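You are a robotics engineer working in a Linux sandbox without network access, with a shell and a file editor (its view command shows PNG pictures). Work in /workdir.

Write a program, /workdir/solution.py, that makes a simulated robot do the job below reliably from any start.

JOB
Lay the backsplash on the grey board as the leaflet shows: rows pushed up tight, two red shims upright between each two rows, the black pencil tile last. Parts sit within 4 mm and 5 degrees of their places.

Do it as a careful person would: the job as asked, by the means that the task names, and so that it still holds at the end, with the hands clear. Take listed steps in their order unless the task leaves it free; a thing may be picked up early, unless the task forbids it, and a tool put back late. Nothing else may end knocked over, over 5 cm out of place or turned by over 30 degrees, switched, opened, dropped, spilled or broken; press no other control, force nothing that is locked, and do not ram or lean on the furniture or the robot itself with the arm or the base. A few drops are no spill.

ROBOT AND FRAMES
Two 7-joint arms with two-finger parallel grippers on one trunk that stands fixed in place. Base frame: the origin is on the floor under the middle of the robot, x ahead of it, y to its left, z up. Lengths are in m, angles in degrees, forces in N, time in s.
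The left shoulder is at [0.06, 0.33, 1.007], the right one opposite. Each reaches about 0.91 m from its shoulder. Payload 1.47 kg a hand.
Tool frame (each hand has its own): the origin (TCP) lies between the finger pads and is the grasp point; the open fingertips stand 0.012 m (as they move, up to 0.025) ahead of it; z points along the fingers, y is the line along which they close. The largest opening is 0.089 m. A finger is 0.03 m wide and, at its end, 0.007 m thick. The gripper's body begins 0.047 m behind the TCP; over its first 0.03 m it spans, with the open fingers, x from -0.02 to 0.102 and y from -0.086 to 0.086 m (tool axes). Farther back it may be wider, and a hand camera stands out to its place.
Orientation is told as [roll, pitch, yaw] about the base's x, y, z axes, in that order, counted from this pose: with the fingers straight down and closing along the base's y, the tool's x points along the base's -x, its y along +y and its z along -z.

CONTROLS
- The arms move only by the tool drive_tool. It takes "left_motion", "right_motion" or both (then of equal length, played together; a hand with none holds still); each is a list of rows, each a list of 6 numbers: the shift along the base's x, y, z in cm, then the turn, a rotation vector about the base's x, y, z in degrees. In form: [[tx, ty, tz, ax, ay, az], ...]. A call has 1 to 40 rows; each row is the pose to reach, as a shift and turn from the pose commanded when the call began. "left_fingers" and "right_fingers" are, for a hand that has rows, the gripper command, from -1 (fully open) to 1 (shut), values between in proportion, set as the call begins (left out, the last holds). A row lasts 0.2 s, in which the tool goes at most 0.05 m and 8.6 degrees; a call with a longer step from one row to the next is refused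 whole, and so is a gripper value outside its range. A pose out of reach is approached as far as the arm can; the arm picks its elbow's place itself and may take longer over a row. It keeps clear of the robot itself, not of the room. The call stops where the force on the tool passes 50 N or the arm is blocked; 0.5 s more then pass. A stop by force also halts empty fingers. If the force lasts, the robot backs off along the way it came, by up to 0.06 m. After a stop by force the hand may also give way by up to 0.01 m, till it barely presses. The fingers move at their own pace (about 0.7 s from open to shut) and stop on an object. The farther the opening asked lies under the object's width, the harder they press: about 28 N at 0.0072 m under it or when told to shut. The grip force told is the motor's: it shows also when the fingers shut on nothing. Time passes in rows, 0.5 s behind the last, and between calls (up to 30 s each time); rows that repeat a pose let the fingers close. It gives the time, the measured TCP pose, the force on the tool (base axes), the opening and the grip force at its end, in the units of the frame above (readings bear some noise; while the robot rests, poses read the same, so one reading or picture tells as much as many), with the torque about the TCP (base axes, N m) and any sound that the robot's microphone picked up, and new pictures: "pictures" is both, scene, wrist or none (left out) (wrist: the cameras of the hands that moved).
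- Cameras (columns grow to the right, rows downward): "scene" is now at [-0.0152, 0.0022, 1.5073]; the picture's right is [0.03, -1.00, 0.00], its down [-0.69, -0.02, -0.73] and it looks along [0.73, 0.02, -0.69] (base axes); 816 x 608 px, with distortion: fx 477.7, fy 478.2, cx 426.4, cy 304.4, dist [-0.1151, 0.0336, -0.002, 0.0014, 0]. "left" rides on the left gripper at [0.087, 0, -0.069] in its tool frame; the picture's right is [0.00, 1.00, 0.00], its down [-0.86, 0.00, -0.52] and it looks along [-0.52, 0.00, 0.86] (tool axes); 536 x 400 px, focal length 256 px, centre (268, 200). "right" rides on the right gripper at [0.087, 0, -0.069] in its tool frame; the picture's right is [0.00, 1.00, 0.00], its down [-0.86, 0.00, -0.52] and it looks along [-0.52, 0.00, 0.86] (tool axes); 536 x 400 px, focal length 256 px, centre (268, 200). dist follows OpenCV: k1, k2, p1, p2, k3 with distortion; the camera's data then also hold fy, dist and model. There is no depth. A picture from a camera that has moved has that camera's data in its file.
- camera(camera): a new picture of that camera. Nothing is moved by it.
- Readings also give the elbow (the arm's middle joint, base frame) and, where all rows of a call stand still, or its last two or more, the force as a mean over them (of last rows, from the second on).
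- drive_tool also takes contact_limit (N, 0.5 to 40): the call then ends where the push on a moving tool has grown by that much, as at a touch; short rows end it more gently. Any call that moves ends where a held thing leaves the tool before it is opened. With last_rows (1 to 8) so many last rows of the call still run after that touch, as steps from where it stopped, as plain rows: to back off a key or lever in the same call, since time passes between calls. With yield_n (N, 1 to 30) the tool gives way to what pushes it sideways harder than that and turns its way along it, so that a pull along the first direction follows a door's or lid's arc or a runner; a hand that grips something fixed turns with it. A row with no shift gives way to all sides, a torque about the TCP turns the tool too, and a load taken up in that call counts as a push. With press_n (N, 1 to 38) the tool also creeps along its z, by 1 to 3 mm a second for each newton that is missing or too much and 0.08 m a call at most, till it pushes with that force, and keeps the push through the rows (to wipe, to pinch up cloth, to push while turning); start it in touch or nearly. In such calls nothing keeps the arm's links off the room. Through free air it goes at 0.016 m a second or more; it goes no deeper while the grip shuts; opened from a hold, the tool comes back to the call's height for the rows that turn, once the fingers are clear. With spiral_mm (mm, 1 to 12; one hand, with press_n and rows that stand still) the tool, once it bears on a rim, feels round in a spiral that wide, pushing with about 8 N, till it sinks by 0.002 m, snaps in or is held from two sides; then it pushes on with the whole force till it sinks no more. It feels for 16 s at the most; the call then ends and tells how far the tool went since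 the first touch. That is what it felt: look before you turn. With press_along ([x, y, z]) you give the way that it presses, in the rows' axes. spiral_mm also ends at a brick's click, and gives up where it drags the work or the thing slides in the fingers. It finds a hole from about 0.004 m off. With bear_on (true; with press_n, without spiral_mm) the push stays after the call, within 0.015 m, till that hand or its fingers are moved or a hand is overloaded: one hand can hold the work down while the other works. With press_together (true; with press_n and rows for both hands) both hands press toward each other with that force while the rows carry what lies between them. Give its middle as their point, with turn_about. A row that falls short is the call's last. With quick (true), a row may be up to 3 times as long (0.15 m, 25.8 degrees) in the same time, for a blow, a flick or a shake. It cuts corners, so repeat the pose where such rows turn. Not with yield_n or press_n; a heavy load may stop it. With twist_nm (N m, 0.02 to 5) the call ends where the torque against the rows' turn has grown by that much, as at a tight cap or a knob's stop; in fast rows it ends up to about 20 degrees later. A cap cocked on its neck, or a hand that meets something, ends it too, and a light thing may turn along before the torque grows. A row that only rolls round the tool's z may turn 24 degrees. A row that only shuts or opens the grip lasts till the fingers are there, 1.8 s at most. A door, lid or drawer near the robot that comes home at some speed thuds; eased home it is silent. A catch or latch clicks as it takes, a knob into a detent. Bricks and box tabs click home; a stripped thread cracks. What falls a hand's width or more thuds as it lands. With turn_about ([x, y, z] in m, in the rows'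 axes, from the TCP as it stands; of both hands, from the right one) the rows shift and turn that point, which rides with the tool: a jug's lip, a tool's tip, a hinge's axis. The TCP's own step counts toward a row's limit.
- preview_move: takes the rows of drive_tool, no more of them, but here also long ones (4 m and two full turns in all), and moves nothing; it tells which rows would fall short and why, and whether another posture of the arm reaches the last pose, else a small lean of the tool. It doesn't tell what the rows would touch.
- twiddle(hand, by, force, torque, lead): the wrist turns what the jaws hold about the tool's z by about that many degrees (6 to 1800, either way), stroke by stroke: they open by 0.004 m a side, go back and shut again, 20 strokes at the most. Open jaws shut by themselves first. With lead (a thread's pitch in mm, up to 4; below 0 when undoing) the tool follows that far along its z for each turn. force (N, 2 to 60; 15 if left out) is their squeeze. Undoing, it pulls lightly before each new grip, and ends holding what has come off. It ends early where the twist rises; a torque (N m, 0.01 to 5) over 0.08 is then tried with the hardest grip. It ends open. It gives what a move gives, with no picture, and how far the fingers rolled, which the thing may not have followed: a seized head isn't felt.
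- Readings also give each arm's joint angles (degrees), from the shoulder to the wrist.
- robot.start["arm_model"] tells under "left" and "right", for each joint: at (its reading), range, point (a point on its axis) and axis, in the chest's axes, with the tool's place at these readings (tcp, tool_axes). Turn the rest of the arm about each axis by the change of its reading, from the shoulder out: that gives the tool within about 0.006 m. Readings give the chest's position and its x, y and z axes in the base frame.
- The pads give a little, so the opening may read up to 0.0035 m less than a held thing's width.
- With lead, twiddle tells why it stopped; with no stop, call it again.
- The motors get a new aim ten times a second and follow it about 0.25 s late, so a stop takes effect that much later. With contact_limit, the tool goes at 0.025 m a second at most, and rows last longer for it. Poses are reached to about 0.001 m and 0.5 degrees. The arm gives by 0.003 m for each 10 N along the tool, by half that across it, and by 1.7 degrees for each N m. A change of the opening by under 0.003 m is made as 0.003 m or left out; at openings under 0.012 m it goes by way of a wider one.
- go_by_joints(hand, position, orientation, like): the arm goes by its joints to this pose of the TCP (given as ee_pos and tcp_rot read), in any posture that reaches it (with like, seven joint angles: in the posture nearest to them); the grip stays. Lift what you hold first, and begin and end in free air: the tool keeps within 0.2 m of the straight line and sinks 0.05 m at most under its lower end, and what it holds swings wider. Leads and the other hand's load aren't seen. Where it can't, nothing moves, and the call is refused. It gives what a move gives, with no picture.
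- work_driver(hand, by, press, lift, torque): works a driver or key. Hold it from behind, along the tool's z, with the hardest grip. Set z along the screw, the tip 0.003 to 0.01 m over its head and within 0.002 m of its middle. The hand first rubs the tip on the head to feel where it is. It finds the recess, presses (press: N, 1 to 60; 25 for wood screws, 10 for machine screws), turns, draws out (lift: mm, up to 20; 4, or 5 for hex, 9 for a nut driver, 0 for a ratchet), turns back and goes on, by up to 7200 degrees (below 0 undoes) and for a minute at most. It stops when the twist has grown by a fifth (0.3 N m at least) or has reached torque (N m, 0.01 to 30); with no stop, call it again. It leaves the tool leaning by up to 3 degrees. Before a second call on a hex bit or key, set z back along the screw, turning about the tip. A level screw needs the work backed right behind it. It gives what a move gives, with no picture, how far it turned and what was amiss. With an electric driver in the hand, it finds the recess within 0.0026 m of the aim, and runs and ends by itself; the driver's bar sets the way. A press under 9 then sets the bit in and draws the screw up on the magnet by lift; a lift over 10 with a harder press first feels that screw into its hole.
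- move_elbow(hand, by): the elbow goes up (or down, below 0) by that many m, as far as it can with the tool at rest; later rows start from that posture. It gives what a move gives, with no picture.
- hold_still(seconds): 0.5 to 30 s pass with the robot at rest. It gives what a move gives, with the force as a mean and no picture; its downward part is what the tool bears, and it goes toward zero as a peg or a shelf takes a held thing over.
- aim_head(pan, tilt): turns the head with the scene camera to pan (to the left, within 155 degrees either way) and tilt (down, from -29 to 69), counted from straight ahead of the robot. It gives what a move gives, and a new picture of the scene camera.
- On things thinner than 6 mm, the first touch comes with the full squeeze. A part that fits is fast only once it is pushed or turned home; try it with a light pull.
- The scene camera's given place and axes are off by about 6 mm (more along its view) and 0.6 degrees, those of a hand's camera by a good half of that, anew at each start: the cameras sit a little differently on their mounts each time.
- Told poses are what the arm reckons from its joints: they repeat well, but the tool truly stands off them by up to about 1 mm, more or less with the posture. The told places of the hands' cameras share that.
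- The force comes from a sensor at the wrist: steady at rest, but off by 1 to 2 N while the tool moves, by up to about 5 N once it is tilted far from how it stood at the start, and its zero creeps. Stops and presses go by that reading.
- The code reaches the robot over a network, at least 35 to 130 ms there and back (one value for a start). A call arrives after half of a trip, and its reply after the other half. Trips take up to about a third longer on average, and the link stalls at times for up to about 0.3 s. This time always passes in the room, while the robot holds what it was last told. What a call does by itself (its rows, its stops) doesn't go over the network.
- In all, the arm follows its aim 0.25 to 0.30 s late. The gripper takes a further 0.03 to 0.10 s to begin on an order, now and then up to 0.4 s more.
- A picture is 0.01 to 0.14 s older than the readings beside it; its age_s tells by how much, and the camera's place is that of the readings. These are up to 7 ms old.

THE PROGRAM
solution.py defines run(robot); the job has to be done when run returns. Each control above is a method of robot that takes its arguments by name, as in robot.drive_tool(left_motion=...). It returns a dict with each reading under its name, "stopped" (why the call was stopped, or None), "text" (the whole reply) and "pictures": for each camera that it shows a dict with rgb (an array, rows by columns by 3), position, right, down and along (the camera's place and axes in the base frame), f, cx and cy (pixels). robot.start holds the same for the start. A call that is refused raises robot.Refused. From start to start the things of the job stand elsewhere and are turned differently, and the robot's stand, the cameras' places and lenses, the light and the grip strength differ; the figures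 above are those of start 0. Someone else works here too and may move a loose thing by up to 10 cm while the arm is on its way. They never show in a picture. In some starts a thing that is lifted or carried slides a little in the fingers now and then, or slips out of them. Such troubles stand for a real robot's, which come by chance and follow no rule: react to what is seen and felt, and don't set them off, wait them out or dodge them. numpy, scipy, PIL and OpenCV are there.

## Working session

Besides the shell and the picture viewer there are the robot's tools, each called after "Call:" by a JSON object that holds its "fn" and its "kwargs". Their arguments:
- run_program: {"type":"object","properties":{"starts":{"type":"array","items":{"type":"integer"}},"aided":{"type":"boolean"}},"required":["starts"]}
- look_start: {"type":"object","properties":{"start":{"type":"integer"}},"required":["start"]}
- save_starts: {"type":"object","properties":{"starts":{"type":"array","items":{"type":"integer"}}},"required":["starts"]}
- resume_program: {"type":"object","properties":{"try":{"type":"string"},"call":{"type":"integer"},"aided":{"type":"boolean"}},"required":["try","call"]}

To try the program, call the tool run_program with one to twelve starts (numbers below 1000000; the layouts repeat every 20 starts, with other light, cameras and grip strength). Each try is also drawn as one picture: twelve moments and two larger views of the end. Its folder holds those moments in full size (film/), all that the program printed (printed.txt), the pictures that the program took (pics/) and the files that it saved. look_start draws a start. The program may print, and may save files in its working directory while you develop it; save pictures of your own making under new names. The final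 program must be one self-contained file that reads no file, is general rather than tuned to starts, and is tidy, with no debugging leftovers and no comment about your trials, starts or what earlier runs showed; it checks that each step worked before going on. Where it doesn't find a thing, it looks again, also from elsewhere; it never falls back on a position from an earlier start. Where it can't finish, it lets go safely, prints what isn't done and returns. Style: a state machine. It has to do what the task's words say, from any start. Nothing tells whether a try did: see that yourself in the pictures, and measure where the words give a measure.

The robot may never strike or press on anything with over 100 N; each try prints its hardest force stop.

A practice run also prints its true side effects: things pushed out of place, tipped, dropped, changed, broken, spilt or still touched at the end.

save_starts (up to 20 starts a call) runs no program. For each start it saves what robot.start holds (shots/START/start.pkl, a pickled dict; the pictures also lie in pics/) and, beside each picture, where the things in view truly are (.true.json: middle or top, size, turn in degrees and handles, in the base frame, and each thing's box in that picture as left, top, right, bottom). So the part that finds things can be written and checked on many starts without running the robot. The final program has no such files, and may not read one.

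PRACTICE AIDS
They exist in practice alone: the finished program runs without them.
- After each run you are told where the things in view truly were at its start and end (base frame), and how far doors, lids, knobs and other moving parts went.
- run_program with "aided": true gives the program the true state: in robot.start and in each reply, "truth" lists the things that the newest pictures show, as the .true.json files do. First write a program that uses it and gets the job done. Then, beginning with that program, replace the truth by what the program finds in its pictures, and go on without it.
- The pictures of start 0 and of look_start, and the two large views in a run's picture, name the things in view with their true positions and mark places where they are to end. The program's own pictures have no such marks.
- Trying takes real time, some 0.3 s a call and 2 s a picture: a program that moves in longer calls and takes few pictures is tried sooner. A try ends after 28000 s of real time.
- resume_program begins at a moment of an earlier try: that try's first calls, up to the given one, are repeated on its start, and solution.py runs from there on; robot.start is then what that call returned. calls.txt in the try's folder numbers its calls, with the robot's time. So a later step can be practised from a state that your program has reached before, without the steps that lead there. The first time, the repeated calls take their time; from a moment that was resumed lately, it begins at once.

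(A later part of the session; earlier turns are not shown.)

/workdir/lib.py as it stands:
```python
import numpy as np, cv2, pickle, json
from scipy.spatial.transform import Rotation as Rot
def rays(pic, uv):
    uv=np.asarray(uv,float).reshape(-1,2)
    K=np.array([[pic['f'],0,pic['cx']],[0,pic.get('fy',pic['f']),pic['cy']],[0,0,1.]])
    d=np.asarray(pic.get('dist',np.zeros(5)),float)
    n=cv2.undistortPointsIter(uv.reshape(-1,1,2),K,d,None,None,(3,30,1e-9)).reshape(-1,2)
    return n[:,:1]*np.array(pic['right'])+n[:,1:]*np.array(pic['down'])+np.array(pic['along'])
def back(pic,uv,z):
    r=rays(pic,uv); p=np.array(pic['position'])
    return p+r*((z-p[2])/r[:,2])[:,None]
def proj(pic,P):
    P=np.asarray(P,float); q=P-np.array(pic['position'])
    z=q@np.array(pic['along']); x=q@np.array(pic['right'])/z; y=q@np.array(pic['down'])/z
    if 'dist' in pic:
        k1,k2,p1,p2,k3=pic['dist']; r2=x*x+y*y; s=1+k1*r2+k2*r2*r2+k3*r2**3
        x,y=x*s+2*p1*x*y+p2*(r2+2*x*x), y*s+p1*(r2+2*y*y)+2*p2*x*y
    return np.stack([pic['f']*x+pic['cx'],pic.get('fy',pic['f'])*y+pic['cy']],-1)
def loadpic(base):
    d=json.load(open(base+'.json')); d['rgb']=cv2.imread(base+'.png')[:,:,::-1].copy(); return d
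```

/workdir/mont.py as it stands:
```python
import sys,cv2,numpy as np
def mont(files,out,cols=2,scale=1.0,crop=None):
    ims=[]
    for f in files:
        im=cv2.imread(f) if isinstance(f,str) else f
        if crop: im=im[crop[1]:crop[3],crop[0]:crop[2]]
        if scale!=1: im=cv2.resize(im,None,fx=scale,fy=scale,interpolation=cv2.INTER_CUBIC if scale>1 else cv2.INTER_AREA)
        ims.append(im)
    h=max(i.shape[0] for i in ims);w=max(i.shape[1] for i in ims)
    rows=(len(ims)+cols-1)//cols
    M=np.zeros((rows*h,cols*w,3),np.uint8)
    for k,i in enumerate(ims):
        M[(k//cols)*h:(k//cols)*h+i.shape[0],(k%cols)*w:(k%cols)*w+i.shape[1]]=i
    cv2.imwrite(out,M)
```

Call:
{"fn": "run_program", "kwargs": {"starts": [100,101,102,103,104,105,106,107,108,109], "aided": false}}

```text
start 100: the program ran to its end; ended at 1046 s after 423 calls; force stops 0; side effects: none; picture: runs/028_start100/film.png
truly, at the start (base frame, m): white tile middle [0.477, 0.164, 0.745], turned -4.0 degrees; green tile middle [0.502, -0.344, 0.745], turned -3.0 degrees; blue half tile middle [0.616, -0.365, 0.745], turned -2.0 degrees; green half tile middle [0.595, 0.346, 0.745], turned -178.0 degrees; white tile middle [0.662, 0.254, 0.745], turned 9.0 degrees; white tile middle [0.477, 0.384, 0.745], turned 13.0 degrees; tile shim middle [0.765, -0.268, 0.764], turned -90.0 degrees; blue tile middle [0.629, -0.457, 0.745], turned 1.0 degrees; white tile middle [0.472, 0.301, 0.745], turned 7.0 degrees; green half tile middle [0.699, -0.303, 0.745], turned -120.0 degrees; tile shim middle [0.765, 0.25, 0.764], turned -90.0 degrees; tile shim middle [0.765, -0.33, 0.764], turned -90.0 degrees; white half tile middle [0.672, 0.342, 0.745], turned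 -2.0 degrees; blue tile middle [0.49, -0.454, 0.745], turned 10.0 degrees; white tile middle [0.632, 0.142, 0.745], turned 3.0 degrees; tile shim middle [0.765, 0.188, 0.764], turned -90.0 degrees
truly, at the end (base frame, m): white tile middle [0.495, 0.04, 0.756], turned -90.0 degrees; green tile middle [0.495, -0.067, 0.756], turned 90.0 degrees; blue half tile middle [0.495, -0.15, 0.756], turned 90.0 degrees; green half tile middle [0.549, 0.07, 0.756], turned 90.0 degrees; white tile middle [0.549, -0.123, 0.756], turned -90.0 degrees; white tile middle [0.603, -0.069, 0.756], turned -89.0 degrees; tile shim middle [0.522, 0.069, 0.771], turned -90.0 degrees; tile shim middle [0.522, -0.15, 0.771], turned -90.0 degrees; blue tile middle [0.603, 0.042, 0.756], turned 90.0 degrees; white tile middle [0.548, -0.015, 0.756], turned -90.0 degrees; green half tile middle [0.603, -0.148, 0.756], turned 0.0 degrees; tile shim middle [0.576, 0.07, 0.771], turned -90.0 degrees; tile shim middle [0.576, -0.15, 0.771], turned -90.0 degrees; white half tile middle [0.658, 0.068, 0.756], turned -90.0 degrees; blue tile middle [0.657, -0.011, 0.756], turned 90.0 degrees; white tile middle [0.658, -0.123, 0.756], turned -90.0 degrees
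The backsplash is laid.

start 101: the program ran to its end; ended at 1268 s after 509 calls; force stops 0; side effects: none; picture: runs/028_start101/film.png
truly, at the start (base frame, m): white tile middle [0.34, 0.329, 0.745], turned -8.0 degrees; green tile middle [0.321, -0.181, 0.745], turned 0.0 degrees; blue half tile middle [0.417, -0.204, 0.745], turned -88.0 degrees; green half tile middle [0.46, 0.49, 0.745], turned -2.0 degrees; white tile middle [0.483, 0.413, 0.745], turned -2.0 degrees; white tile middle [0.36, 0.538, 0.745], turned 19.0 degrees; tile shim middle [0.615, 0.462, 0.764], turned -90.0 degrees; tile shim middle [0.615, -0.118, 0.764], turned -90.0 degrees; blue tile middle [0.516, -0.289, 0.745], turned 11.0 degrees; white tile middle [0.323, 0.41, 0.745], turned 6.0 degrees; green half tile middle [0.512, -0.203, 0.745], turned 159.0 degrees; tile shim middle [0.615, 0.4, 0.764], turned -90.0 degrees; tile shim middle [0.615, -0.18, 0.764], turned -90.0 degrees; white half tile middle [0.546, 0.509, 0.745], turned 4.0 degrees; blue tile middle [0.332, -0.292, 0.745], turned 11.0 degrees; white tile middle [0.496, 0.321, 0.745], turned 14.0 degrees
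truly, at the end (base frame, m): white tile middle [0.508, 0.027, 0.756], turned -90.0 degrees; green tile middle [0.345, 0.083, 0.756], turned 90.0 degrees; blue half tile middle [0.345, 0.0, 0.756], turned 90.0 degrees; green half tile middle [0.399, 0.219, 0.756], turned -90.0 degrees; white tile middle [0.399, 0.027, 0.756], turned -90.0 degrees; white tile middle [0.4, 0.138, 0.756], turned -90.0 degrees; tile shim middle [0.481, 0.219, 0.771], turned -90.0 degrees; tile shim middle [0.372, 0.0, 0.771], turned -90.0 degrees; blue tile middle [0.453, 0.192, 0.756], turned 90.0 degrees; white tile middle [0.345, 0.192, 0.756], turned -90.0 degrees; green half tile middle [0.453, 0.0, 0.756], turned -90.0 degrees; tile shim middle [0.426, 0.22, 0.771], turned -90.0 degrees; tile shim middle [0.426, 0.0, 0.771], turned -90.0 degrees; white half tile middle [0.508, 0.219, 0.756], turned -90.0 degrees; blue tile middle [0.507, 0.138, 0.756], turned 90.0 degrees; white tile middle [0.454, 0.081, 0.756], turned -90.0 degrees
Setback in CARRY: a part slipped from the right hand
Setback in GRIP: the fingers met something beside the white tile
Setback in CARRY: a part slipped from the left hand
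Setback in SET_DOWN: a part slipped from the left hand
Setback in CARRY: a part slipped from the right hand
Setback in CARRY: a part slipped from the left hand
The backsplash is laid.

start 102: the program ran to its end; ended at 1346 s after 578 calls; force stops 0; side effects: none; picture: runs/028_start102/film.png
truly, at the start (base frame, m): white tile middle [0.361, 0.232, 0.745], turned 10.0 degrees; green tile middle [0.35, -0.29, 0.745], turned -2.0 degrees; blue half tile middle [0.47, -0.304, 0.745], turned -7.0 degrees; green half tile middle [0.468, 0.391, 0.745], turned -16.0 degrees; white tile middle [0.509, 0.312, 0.745], turned 4.0 degrees; white tile middle [0.349, 0.418, 0.745], turned 14.0 degrees; tile shim middle [0.615, 0.362, 0.764], turned -90.0 degrees; tile shim middle [0.615, -0.218, 0.764], turned -90.0 degrees; blue tile middle [0.514, -0.406, 0.745], turned -14.0 degrees; white tile middle [0.37, 0.313, 0.745], turned -8.0 degrees; green half tile middle [0.55, -0.31, 0.745], turned 12.0 degrees; tile shim middle [0.615, 0.3, 0.764], turned -90.0 degrees; tile shim middle [0.615, -0.28, 0.764], turned -90.0 degrees; white half tile middle [0.555, 0.384, 0.745], turned -8.0 degrees; blue tile middle [0.379, -0.408, 0.745], turned -32.0 degrees; white tile middle [0.533, 0.198, 0.745], turned 0.0 degrees
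truly, at the end (base frame, m): white tile middle [0.345, 0.091, 0.756], turned -90.0 degrees; green tile middle [0.345, -0.016, 0.756], turned 90.0 degrees; blue half tile middle [0.345, -0.1, 0.756], turned 90.0 degrees; green half tile middle [0.399, 0.118, 0.756], turned -90.0 degrees; white tile middle [0.399, 0.036, 0.756], turned -90.0 degrees; white tile middle [0.453, -0.016, 0.756], turned -90.0 degrees; tile shim middle [0.481, 0.121, 0.771], turned 90.0 degrees; tile shim middle [0.372, -0.1, 0.771], turned -90.0 degrees; blue tile middle [0.453, 0.093, 0.756], turned 90.0 degrees; white tile middle [0.399, -0.072, 0.756], turned -90.0 degrees; green half tile middle [0.453, -0.101, 0.756], turned 90.0 degrees; tile shim middle [0.426, 0.12, 0.771], turned -90.0 degrees; tile shim middle [0.426, -0.1, 0.771], turned -90.0 degrees; white half tile middle [0.508, 0.12, 0.756], turned -90.0 degrees; blue tile middle [0.507, 0.038, 0.756], turned 90.0 degrees; white tile middle [0.508, -0.072, 0.756], turned -90.0 degrees
Setback in CARRY: a part slipped from the left hand
Setback in SET_DOWN: a part slipped from the left hand
Setback in SET_DOWN: a part slipped from the right hand
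Setback in CARRY: a part slipped from the right hand
Setback in CARRY: a part slipped from the right hand
Setback in CARRY: a part slipped from the left hand
Setback in APPROACH: the shim is not where it was
The backsplash is laid.

start 103: the program ran to its end; ended at 1127 s after 446 calls; force stops 0; side effects: none; picture: runs/028_start103/film.png
truly, at the start (base frame, m): white tile middle [0.439, 0.129, 0.745], turned 6.0 degrees; green tile middle [0.455, -0.395, 0.745], turned -2.0 degrees; blue half tile middle [0.563, -0.415, 0.745], turned -19.0 degrees; green half tile middle [0.552, 0.335, 0.745], turned -19.0 degrees; white tile middle [0.582, 0.21, 0.745], turned 14.0 degrees; white tile middle [0.434, 0.315, 0.745], turned 16.0 degrees; tile shim middle [0.715, 0.262, 0.764], turned -90.0 degrees; tile shim middle [0.715, -0.318, 0.764], turned -90.0 degrees; blue tile middle [0.574, -0.517, 0.745], turned -4.0 degrees; white tile middle [0.431, 0.216, 0.745], turned -2.0 degrees; green half tile middle [0.635, -0.415, 0.745], turned -2.0 degrees; tile shim middle [0.715, 0.2, 0.764], turned -90.0 degrees; tile shim middle [0.715, -0.38, 0.764], turned -90.0 degrees; white half tile middle [0.633, 0.291, 0.745], turned 4.0 degrees; blue tile middle [0.438, -0.484, 0.745], turned 7.0 degrees; white tile middle [0.571, 0.097, 0.745], turned 8.0 degrees
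truly, at the end (base frame, m): white tile middle [0.445, -0.008, 0.756], turned -90.0 degrees; green tile middle [0.445, -0.119, 0.756], turned 90.0 degrees; blue half tile middle [0.445, -0.2, 0.756], turned 90.0 degrees; green half tile middle [0.499, 0.02, 0.756], turned -90.0 degrees; white tile middle [0.499, -0.062, 0.756], turned -91.0 degrees; white tile middle [0.553, -0.117, 0.756], turned -90.0 degrees; tile shim middle [0.581, 0.019, 0.771], turned -90.0 degrees; tile shim middle [0.472, -0.2, 0.771], turned -90.0 degrees; blue tile middle [0.607, -0.063, 0.756], turned 90.0 degrees; white tile middle [0.499, -0.173, 0.756], turned -90.0 degrees; green half tile middle [0.553, -0.201, 0.756], turned 90.0 degrees; tile shim middle [0.526, 0.02, 0.771], turned -90.0 degrees; tile shim middle [0.526, -0.2, 0.771], turned -90.0 degrees; white half tile middle [0.608, 0.019, 0.756], turned -90.0 degrees; blue tile middle [0.553, -0.008, 0.756], turned 90.0 degrees; white tile middle [0.608, -0.172, 0.756], turned -90.0 degrees
Setback in CALIBRATE: the cameras do not agree on the board
Not done: the shim of row 2 at +110 mm is off its place.

start 104: the program ran to its end; ended at 1038 s after 424 calls; force stops 0; side effects: none; picture: runs/028_start104/film.png
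truly, at the start (base frame, m): white tile middle [0.351, 0.124, 0.745], turned -2.0 degrees; green tile middle [0.347, -0.367, 0.745], turned -21.0 degrees; blue half tile middle [0.47, -0.372, 0.745], turned 5.0 degrees; green half tile middle [0.446, 0.294, 0.745], turned 20.0 degrees; white tile middle [0.499, 0.203, 0.745], turned 2.0 degrees; white tile middle [0.328, 0.315, 0.745], turned -16.0 degrees; tile shim middle [0.615, 0.262, 0.764], turned -90.0 degrees; tile shim middle [0.615, -0.318, 0.764], turned -90.0 degrees; blue tile middle [0.519, -0.504, 0.745], turned 2.0 degrees; white tile middle [0.34, 0.21, 0.745], turned -3.0 degrees; green half tile middle [0.545, -0.422, 0.745], turned -17.0 degrees; tile shim middle [0.615, 0.2, 0.764], turned -90.0 degrees; tile shim middle [0.615, -0.38, 0.764], turned -90.0 degrees; white half tile middle [0.526, 0.282, 0.745], turned 6.0 degrees; blue tile middle [0.372, -0.474, 0.745], turned -8.0 degrees; white tile middle [0.517, 0.095, 0.745], turned 2.0 degrees
truly, at the end (base frame, m): white tile middle [0.345, -0.009, 0.756], turned -90.0 degrees; green tile middle [0.345, -0.117, 0.756], turned 90.0 degrees; blue half tile middle [0.345, -0.2, 0.756], turned 90.0 degrees; green half tile middle [0.399, 0.02, 0.756], turned -90.0 degrees; white tile middle [0.399, -0.173, 0.756], turned -90.0 degrees; white tile middle [0.453, -0.119, 0.756], turned -90.0 degrees; tile shim middle [0.481, 0.019, 0.771], turned -90.0 degrees; tile shim middle [0.372, -0.2, 0.771], turned -90.0 degrees; blue tile middle [0.507, -0.061, 0.756], turned 90.0 degrees; white tile middle [0.398, -0.065, 0.756], turned -90.0 degrees; green half tile middle [0.453, -0.2, 0.756], turned 90.0 degrees; tile shim middle [0.426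, 0.019, 0.771], turned -90.0 degrees; tile shim middle [0.426, -0.2, 0.771], turned -90.0 degrees; white half tile middle [0.508, 0.018, 0.756], turned -90.0 degrees; blue tile middle [0.453, -0.008, 0.756], turned 90.0 degrees; white tile middle [0.508, -0.173, 0.756], turned -90.0 degrees
Setback in CARRY: a part slipped from the right hand
The backsplash is laid.

start 105: the program ran to its end; ended at 1056 s after 421 calls; force stops 0; side effects: none; picture: runs/028_start105/film.png
truly, at the start (base frame, m): white tile middle [0.484, 0.155, 0.745], turned -3.0 degrees; green tile middle [0.497, -0.327, 0.745], turned 153.0 degrees; blue half tile middle [0.609, -0.29, 0.745], turned 3.0 degrees; green half tile middle [0.614, 0.336, 0.745], turned -5.0 degrees; white tile middle [0.63, 0.255, 0.745], turned 12.0 degrees; white tile middle [0.508, 0.388, 0.745], turned -14.0 degrees; tile shim middle [0.765, 0.312, 0.764], turned -90.0 degrees; tile shim middle [0.765, -0.268, 0.764], turned -90.0 degrees; blue tile middle [0.661, -0.45, 0.745], turned -12.0 degrees; white tile middle [0.498, 0.264, 0.745], turned 5.0 degrees; green half tile middle [0.68, -0.359, 0.745], turned -1.0 degrees; tile shim middle [0.765, 0.25, 0.764], turned -90.0 degrees; tile shim middle [0.765, -0.33, 0.764], turned -90.0 degrees; white half tile middle [0.688, 0.354, 0.745], turned -7.0 degrees; blue tile middle [0.521, -0.468, 0.745], turned 19.0 degrees; white tile middle [0.646, 0.163, 0.745], turned 0.0 degrees
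truly, at the end (base frame, m): white tile middle [0.658, -0.122, 0.756], turned -90.0 degrees; green tile middle [0.495, -0.068, 0.756], turned -90.0 degrees; blue half tile middle [0.495, -0.151, 0.756], turned 90.0 degrees; green half tile middle [0.549, 0.07, 0.756], turned -90.0 degrees; white tile middle [0.549, -0.014, 0.756], turned -89.0 degrees; white tile middle [0.603, -0.068, 0.756], turned -89.0 degrees; tile shim middle [0.522, 0.07, 0.771], turned -90.0 degrees; tile shim middle [0.522, -0.151, 0.771], turned -90.0 degrees; blue tile middle [0.603, 0.042, 0.756], turned 90.0 degrees; white tile middle [0.549, -0.123, 0.756], turned -90.0 degrees; green half tile middle [0.603, -0.149, 0.756], turned 90.0 degrees; tile shim middle [0.576, 0.071, 0.771], turned -90.0 degrees; tile shim middle [0.576, -0.15, 0.771], turned -90.0 degrees; white half tile middle [0.658, 0.07, 0.756], turned -90.0 degrees; blue tile middle [0.657, -0.012, 0.756], turned 90.0 degrees; white tile middle [0.495, 0.04, 0.756], turned -90.0 degrees
The backsplash is laid.

start 106: the program ran to its end; ended at 1284 s after 503 calls; force stops 0; side effects: none; picture: runs/028_start106/film.png
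truly, at the start (base frame, m): white tile middle [0.498, 0.183, 0.745], turned 0.0 degrees; green tile middle [0.517, -0.338, 0.745], turned 2.0 degrees; blue half tile middle [0.616, -0.332, 0.745], turned -83.0 degrees; green half tile middle [0.582, 0.387, 0.745], turned -17.0 degrees; white tile middle [0.667, 0.264, 0.745], turned 4.0 degrees; white tile middle [0.478, 0.379, 0.745], turned -166.0 degrees; tile shim middle [0.765, 0.312, 0.764], turned -90.0 degrees; tile shim middle [0.765, -0.268, 0.764], turned -90.0 degrees; blue tile middle [0.668, -0.436, 0.745], turned 0.0 degrees; white tile middle [0.521, 0.261, 0.745], turned -9.0 degrees; green half tile middle [0.693, -0.337, 0.745], turned -148.0 degrees; tile shim middle [0.765, 0.25, 0.764], turned -90.0 degrees; tile shim middle [0.765, -0.33, 0.764], turned -90.0 degrees; white half tile middle [0.695, 0.366, 0.745], turned 6.0 degrees; blue tile middle [0.539, -0.476, 0.745], turned -25.0 degrees; white tile middle [0.679, 0.166, 0.745], turned -2.0 degrees
truly, at the end (base frame, m): white tile middle [0.495, 0.042, 0.756], turned -90.0 degrees; green tile middle [0.495, -0.067, 0.756], turned 90.0 degrees; blue half tile middle [0.495, -0.149, 0.756], turned 0.0 degrees; green half tile middle [0.549, 0.07, 0.756], turned -90.0 degrees; white tile middle [0.604, -0.068, 0.756], turned -91.0 degrees; white tile middle [0.658, -0.123, 0.756], turned 90.0 degrees; tile shim middle [0.522, 0.07, 0.771], turned -90.0 degrees; tile shim middle [0.576, -0.149, 0.771], turned -90.0 degrees; blue tile middle [0.603, 0.042, 0.756], turned 90.0 degrees; white tile middle [0.55, -0.013, 0.756], turned -91.0 degrees; green half tile middle [0.603, -0.15, 0.756], turned -90.0 degrees; tile shim middle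 [0.576, 0.07, 0.771], turned -90.0 degrees; tile shim middle [0.522, -0.149, 0.771], turned -90.0 degrees; white half tile middle [0.658, 0.07, 0.756], turned -90.0 degrees; blue tile middle [0.657, -0.013, 0.756], turned 90.0 degrees; white tile middle [0.549, -0.123, 0.756], turned -90.0 degrees
Setback in CARRY: a part slipped from the right hand
Setback in CARRY: a part slipped from the left hand
The backsplash is laid.

start 107: the program ran to its end; ended at 1044 s after 412 calls; force stops 0; side effects: none; picture: runs/028_start107/film.png
truly, at the start (base frame, m): white tile middle [0.434, 0.222, 0.745], turned -4.0 degrees; green tile middle [0.446, -0.262, 0.745], turned 24.0 degrees; blue half tile middle [0.554, -0.255, 0.745], turned 29.0 degrees; green half tile middle [0.553, 0.393, 0.745], turned 16.0 degrees; white tile middle [0.593, 0.314, 0.745], turned 0.0 degrees; white tile middle [0.441, 0.394, 0.745], turned -2.0 degrees; tile shim middle [0.715, 0.362, 0.764], turned -90.0 degrees; tile shim middle [0.715, -0.218, 0.764], turned -90.0 degrees; blue tile middle [0.618, -0.402, 0.745], turned 20.0 degrees; white tile middle [0.465, 0.322, 0.745], turned 0.0 degrees; green half tile middle [0.632, -0.263, 0.745], turned -7.0 degrees; tile shim middle [0.715, 0.3, 0.764], turned -90.0 degrees; tile shim middle [0.715, -0.28, 0.764], turned -90.0 degrees; white half tile middle [0.654, 0.385, 0.745], turned -14.0 degrees; blue tile middle [0.461, -0.367, 0.745], turned 7.0 degrees; white tile middle [0.594, 0.218, 0.745], turned -25.0 degrees
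truly, at the end (base frame, m): white tile middle [0.445, 0.091, 0.756], turned -90.0 degrees; green tile middle [0.445, -0.017, 0.756], turned 90.0 degrees; blue half tile middle [0.445, -0.099, 0.756], turned 90.0 degrees; green half tile middle [0.499, 0.119, 0.756], turned -90.0 degrees; white tile middle [0.554, -0.018, 0.756], turned -90.0 degrees; white tile middle [0.608, -0.073, 0.756], turned -90.0 degrees; tile shim middle [0.581, 0.12, 0.771], turned -90.0 degrees; tile shim middle [0.472, -0.101, 0.771], turned -90.0 degrees; blue tile middle [0.607, 0.039, 0.756], turned 90.0 degrees; white tile middle [0.499, 0.036, 0.756], turned -90.0 degrees; green half tile middle [0.553, -0.1, 0.756], turned 90.0 degrees; tile shim middle [0.526, 0.12, 0.771], turned -90.0 degrees; tile shim middle [0.526, -0.1, 0.771], turned -90.0 degrees; white half tile middle [0.608, 0.119, 0.756], turned -90.0 degrees; blue tile middle [0.553, 0.092, 0.756], turned 90.0 degrees; white tile middle [0.499, -0.073, 0.756], turned -90.0 degrees
The backsplash is laid.

start 108: the program ran to its end; ended at 1017 s after 418 calls; force stops 0; side effects: none; picture: runs/028_start108/film.png
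truly, at the start (base frame, m): white tile middle [0.356, 0.266, 0.745], turned 4.0 degrees; green tile middle [0.358, -0.247, 0.745], turned 5.0 degrees; blue half tile middle [0.46, -0.24, 0.745], turned 0.0 degrees; green half tile middle [0.465, 0.449, 0.745], turned 21.0 degrees; white tile middle [0.481, 0.353, 0.745], turned -1.0 degrees; white tile middle [0.348, 0.483, 0.745], turned -9.0 degrees; tile shim middle [0.615, 0.412, 0.764], turned -90.0 degrees; tile shim middle [0.615, -0.168, 0.764], turned -90.0 degrees; blue tile middle [0.515, -0.321, 0.745], turned 17.0 degrees; white tile middle [0.337, 0.363, 0.745], turned 15.0 degrees; green half tile middle [0.55, -0.236, 0.745], turned 1.0 degrees; tile shim middle [0.615, 0.35, 0.764], turned -90.0 degrees; tile shim middle [0.615, -0.23, 0.764], turned -90.0 degrees; white half tile middle [0.547, 0.459, 0.745], turned -11.0 degrees; blue tile middle [0.353, -0.341, 0.745], turned -30.0 degrees; white tile middle [0.515, 0.258, 0.745], turned 0.0 degrees
truly, at the end (base frame, m): white tile middle [0.345, 0.141, 0.756], turned -90.0 degrees; green tile middle [0.345, 0.033, 0.756], turned 90.0 degrees; blue half tile middle [0.345, -0.051, 0.756], turned 90.0 degrees; green half tile middle [0.399, 0.17, 0.756], turned -90.0 degrees; white tile middle [0.399, -0.022, 0.756], turned -90.0 degrees; white tile middle [0.453, 0.031, 0.756], turned -90.0 degrees; tile shim middle [0.481, 0.171, 0.771], turned -90.0 degrees; tile shim middle [0.372, -0.05, 0.771], turned -90.0 degrees; blue tile middle [0.453, 0.143, 0.756], turned 90.0 degrees; white tile middle [0.398, 0.086, 0.756], turned -90.0 degrees; green half tile middle [0.453, -0.05, 0.756], turned 1.0 degrees; tile shim middle [0.426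, 0.171, 0.771], turned -90.0 degrees; tile shim middle [0.426, -0.051, 0.771], turned -90.0 degrees; white half tile middle [0.508, 0.17, 0.756], turned -90.0 degrees; blue tile middle [0.507, 0.09, 0.756], turned 90.0 degrees; white tile middle [0.507, -0.023, 0.756], turned -89.0 degrees
Setback in GRIP: the fingers met something beside the green tile
The backsplash is laid.

start 109: the program ran to its end; ended at 1028 s after 398 calls; force stops 0; side effects: none; picture: runs/028_start109/film.png
truly, at the start (base frame, m): white tile middle [0.359, 0.226, 0.745], turned -11.0 degrees; green tile middle [0.359, -0.273, 0.745], turned 6.0 degrees; blue half tile middle [0.463, -0.268, 0.745], turned 15.0 degrees; green half tile middle [0.461, 0.433, 0.745], turned -17.0 degrees; white tile middle [0.527, 0.321, 0.745], turned 0.0 degrees; white tile middle [0.355, 0.4, 0.745], turned 17.0 degrees; tile shim middle [0.615, 0.362, 0.764], turned -90.0 degrees; tile shim middle [0.615, -0.218, 0.764], turned -90.0 degrees; blue tile middle [0.518, -0.397, 0.745], turned 8.0 degrees; white tile middle [0.341, 0.316, 0.745], turned 0.0 degrees; green half tile middle [0.548, -0.281, 0.745], turned 2.0 degrees; tile shim middle [0.615, 0.3, 0.764], turned -90.0 degrees; tile shim middle [0.615, -0.28, 0.764], turned -90.0 degrees; white half tile middle [0.545, 0.418, 0.745], turned 7.0 degrees; blue tile middle [0.357, -0.368, 0.745], turned -20.0 degrees; white tile middle [0.505, 0.23, 0.745], turned -7.0 degrees
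truly, at the end (base frame, m): white tile middle [0.345, 0.091, 0.756], turned -90.0 degrees; green tile middle [0.345, -0.018, 0.756], turned 90.0 degrees; blue half tile middle [0.345, -0.1, 0.756], turned 90.0 degrees; green half tile middle [0.399, 0.119, 0.756], turned -90.0 degrees; white tile middle [0.454, -0.017, 0.756], turned -90.0 degrees; white tile middle [0.508, -0.072, 0.756], turned -90.0 degrees; tile shim middle [0.481, 0.119, 0.771], turned -90.0 degrees; tile shim middle [0.372, -0.101, 0.771], turned -90.0 degrees; blue tile middle [0.453, 0.093, 0.756], turned 90.0 degrees; white tile middle [0.4, 0.038, 0.756], turned -90.0 degrees; green half tile middle [0.453, -0.1, 0.756], turned 90.0 degrees; tile shim middle [0.426, 0.12, 0.771], turned -90.0 degrees; tile shim middle [0.426, -0.1, 0.771], turned -90.0 degrees; white half tile middle [0.508, 0.12, 0.756], turned -90.0 degrees; blue tile middle [0.507, 0.037, 0.756], turned 90.0 degrees; white tile middle [0.399, -0.072, 0.756], turned -90.0 degrees
Setback in GRIP: the fingers missed the blue half tile
The backsplash is laid.
```

```bash
cd /workdir && cat leaf.py; cat lastpic.py; cat t_fin.py; ls shots | tr '\n' ' '
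```

```text
from lib import *
from mont import mont
ims=[]
for i in range(20):
    s=pickle.load(open(f'shots/{i}/start.pkl','rb'))
    t=[x for x in json.load(open(f'shots/{i}/pics/000_scene.true.json'))['things'] if 'shim' in x['name']]
    rx=t[0]['centre'][0]; yc=min(x['centre'][1] for x in t)+0.29
    row=[]
    for c in ('scene','right'):
        p=s['pictures'][c]
        a,b=np.meshgrid(np.arange(60,-280,-1.6)*1e-3,np.arange(150,-10,-1.6)*1e-3)
        P=np.stack([rx+0.055+b*0.5,yc+a,0.74+b*0.866],-1)
        uv=proj(p,P).astype(np.float32); row.append(cv2.remap(p['rgb'],uv[...,0],uv[...,1],cv2.INTER_CUBIC)[:,:,::-1])
    ims.append(np.vstack(row))
mont(ims,'v/a.png',5,1.5)
"""the far part of the last look from above of each try of a run"""
import cv2,glob,numpy as np,sys
ims=[]
for d in sorted(glob.glob(f'runs/{int(sys.argv[1]):03d}_*')):
    fs=sorted(glob.glob(d+'/pics/*_right.png')+glob.glob(d+'/pics/*_left.png'),key=lambda f:int(f.split('/')[-1].split('_')[0]))
    im=cv2.imread(fs[-2])[:int(sys.argv[2])]; cv2.putText(im,d[9:],(200,16),0,0.6,(0,255,255),2); ims.append(im)
n=int(sys.argv[3]); ims+=[0*ims[0]]*(-len(ims)%n)
cv2.imwrite('v_pen.png',np.vstack([np.hstack(ims[i:i+n]) for i in range(0,len(ims),n)]))
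"""true final errors (aided runs) from the last truth lists"""
from rp import *
allv=[]
for d in sorted(sum([glob.glob(f'runs/{int(r):03d}_*') for r in sys.argv[1:]],[])):
    if 'is laid' not in open(d+'/printed.txt').read() and 'off its place' not in open(d+'/printed.txt').read() or 'missing' in open(d+'/printed.txt').read(): continue
    rec=pickle.load(open(d+'/rec.pkl','rb')); o=rec['board'][0]; true=np.append(o[:2].round(2),0.751); b=Bench(Frame(true,np.eye(3)))
    ns=sorted(rec['views'])[-2:]; E={}
    for n in ns:
        for t in rec['views'][n]['truth']:
            s=min(b.slots,key=lambda s:np.linalg.norm(b.target(s).origin-t['centre']))
            e=(np.array(t['centre'])-b.target(s).origin)*1000
            if np.linalg.norm(e)<12: E[s]=(e[0],e[1],wrap(t['yaw'],90),t['tilt'])
    a=np.array(list(E.values())); allv+=[(s.row,s.v,s.kind is SHIM,*e) for s,e in E.items()]
    print(d[5:],'board err',((o-true)*1000).round(1),'yaw %.2f'%Frame(*rec['board']).yaw,'n',len(a),'u',a[:,0].min().round(1),a[:,0].max().round(1),'v',a[:,1].min().round(1),a[:,1].max().round(1),'yaw',abs(a[:,2]).max(),'tilt',a[:,3].max())
a=np.array(allv,float)
for v in sorted(set(a[:,1])):
    for sh in (0,1):
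        m=(a[:,1]==v)&(a[:,2]==sh)
        if m.any(): print('v %+.3f'%v,'shim' if sh else 'tile',m.sum(),'mean %.1f sd %.1f min %.1f max %.1f'%(a[m,4].mean(),a[m,4].std(),a[m,4].min(),a[m,4].max()))
for row in range(4):
    for name,m in (('end',(abs(a[:,1])>0.05)&(a[:,2]==0)),('mid',abs(a[:,1])<0.05),('shim',a[:,2]==1)):
        m=m&(a[:,0]==row)
        if m.any(): print(row,name,m.sum(),'u mean %.2f sd %.2f min %.1f max %.1f'%(a[m,3].mean(),a[m,3].std(),a[m,3].min(),a[m,3].max()),'dist max %.1f'%np.hypot(a[m,3],a[m,4]).max())
print(np.sort(np.hypot(a[:,3],a[:,4]))[-12:].round(1))
0 1 10 11 12 13 14 15 16 17 18 19 2 3 4 5 6 7 8 9 
```

```bash
cd /workdir && ls runs/028_start103 runs/028_start103/film; ls runs/028_start103/pics | wc -l; ls runs/028_start103/pics | grep png | head -30 | tr '\n' ' '; ls runs/028_start103/pics | grep png | tail -8 | tr '\n' ' '; head -5 runs/028_start103/calls.txt; cat runs/028_start103/printed.txt
```

```text
runs/028_start103:
calls.txt
film
film.png
pics
printed.txt
solution.py

runs/028_start103/film:
00_0s.png
01_35s.png
02_74s.png
03_129s.png
04_185s.png
05_261s.png
06_371s.png
07_514s.png
08_671s.png
09_832s.png
10_973s.png
11_1127s.png
182
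000_left.png 000_right.png 000_scene.png 004_scene.png 005_left.png 007_left.png 008_left.png 010_left.png 016_right.png 017_right.png 019_right.png 020_right.png 029_scene.png 030_left.png 032_left.png 033_left.png 035_left.png 041_right.png 042_right.png 044_right.png 045_right.png 051_scene.png 052_right.png 066_right.png 070_left.png 083_left.png 087_right.png 099_right.png 119_right.png 120_right.png 465_right.png 466_right.png 477_right.png 478_right.png 479_right.png 493_right.png 499_right.png 500_right.png 1 4.1 s go_by_joints
2 7.3 s go_by_joints
3 8.5 s aim_head
4 14.1 s drive_tool
5 18.5 s drive_tool
Setback in CALIBRATE: the cameras do not agree on the board
Not done: the shim of row 2 at +110 mm is off its place.
```

View /workdir/runs/028_start103/film.png

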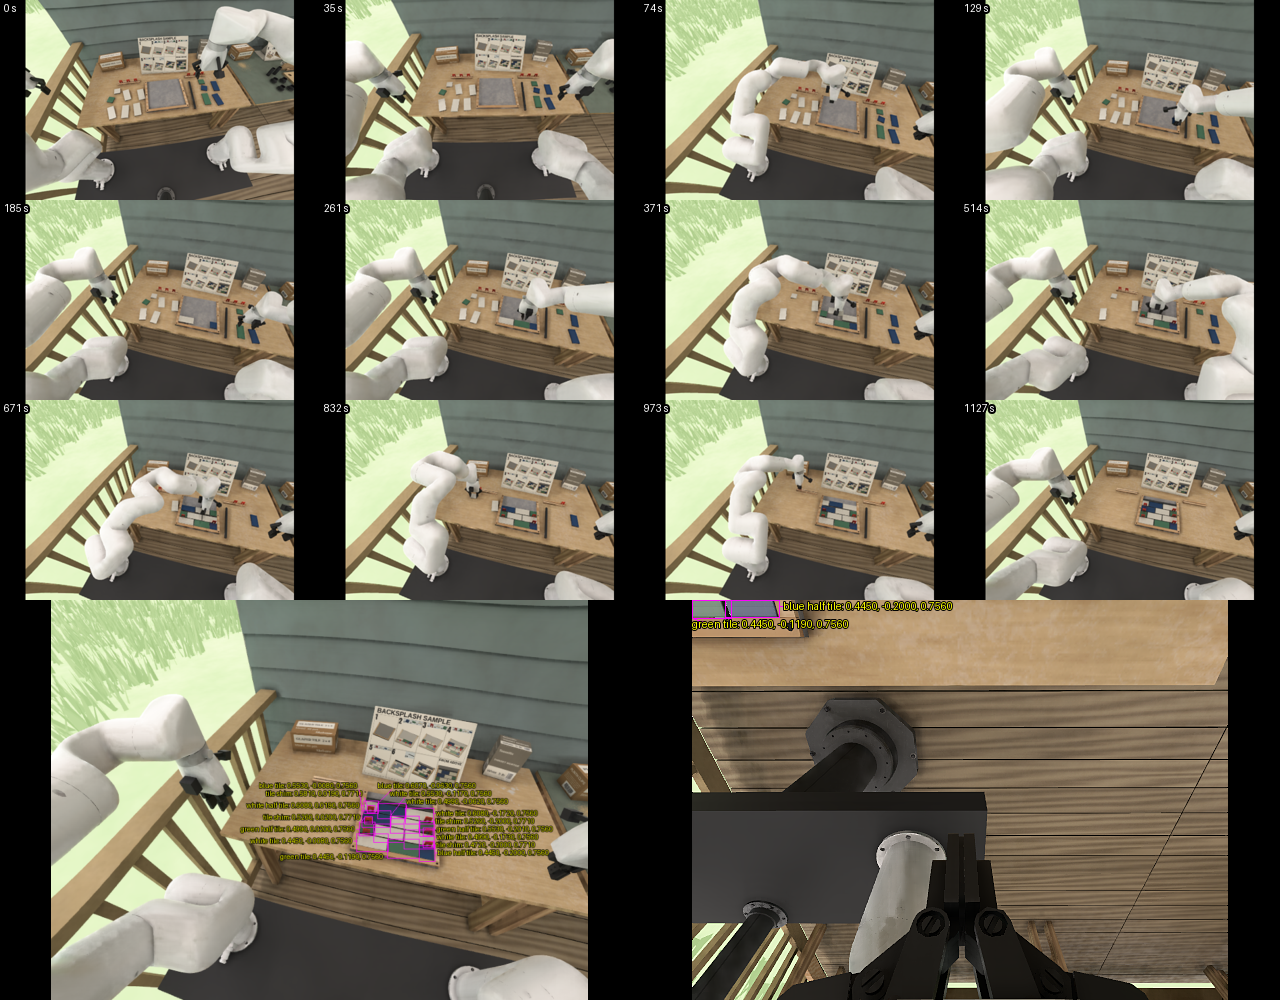

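```bash
cd /workdir && python3 - <<'EOF'
import cv2,numpy as np
from mont import mont
d='runs/028_start103/pics/'
a=cv2.imread(d+'499_right.png');b=cv2.imread(d+'500_right.png')
cv2.imwrite('v/a.png',cv2.resize(np.hstack([a,b]),None,fx=1.6,fy=1.6,interpolation=cv2.INTER_CUBIC))
ims=[cv2.resize(cv2.imread(d+n+'.png'),(536,400)) for n in '004_scene 005_left 007_left 008_left 010_left 016_right 017_right 019_right 020_right'.split()]
mont(ims,'v/b.png',3)
EOF
```

```text
(no output)
```

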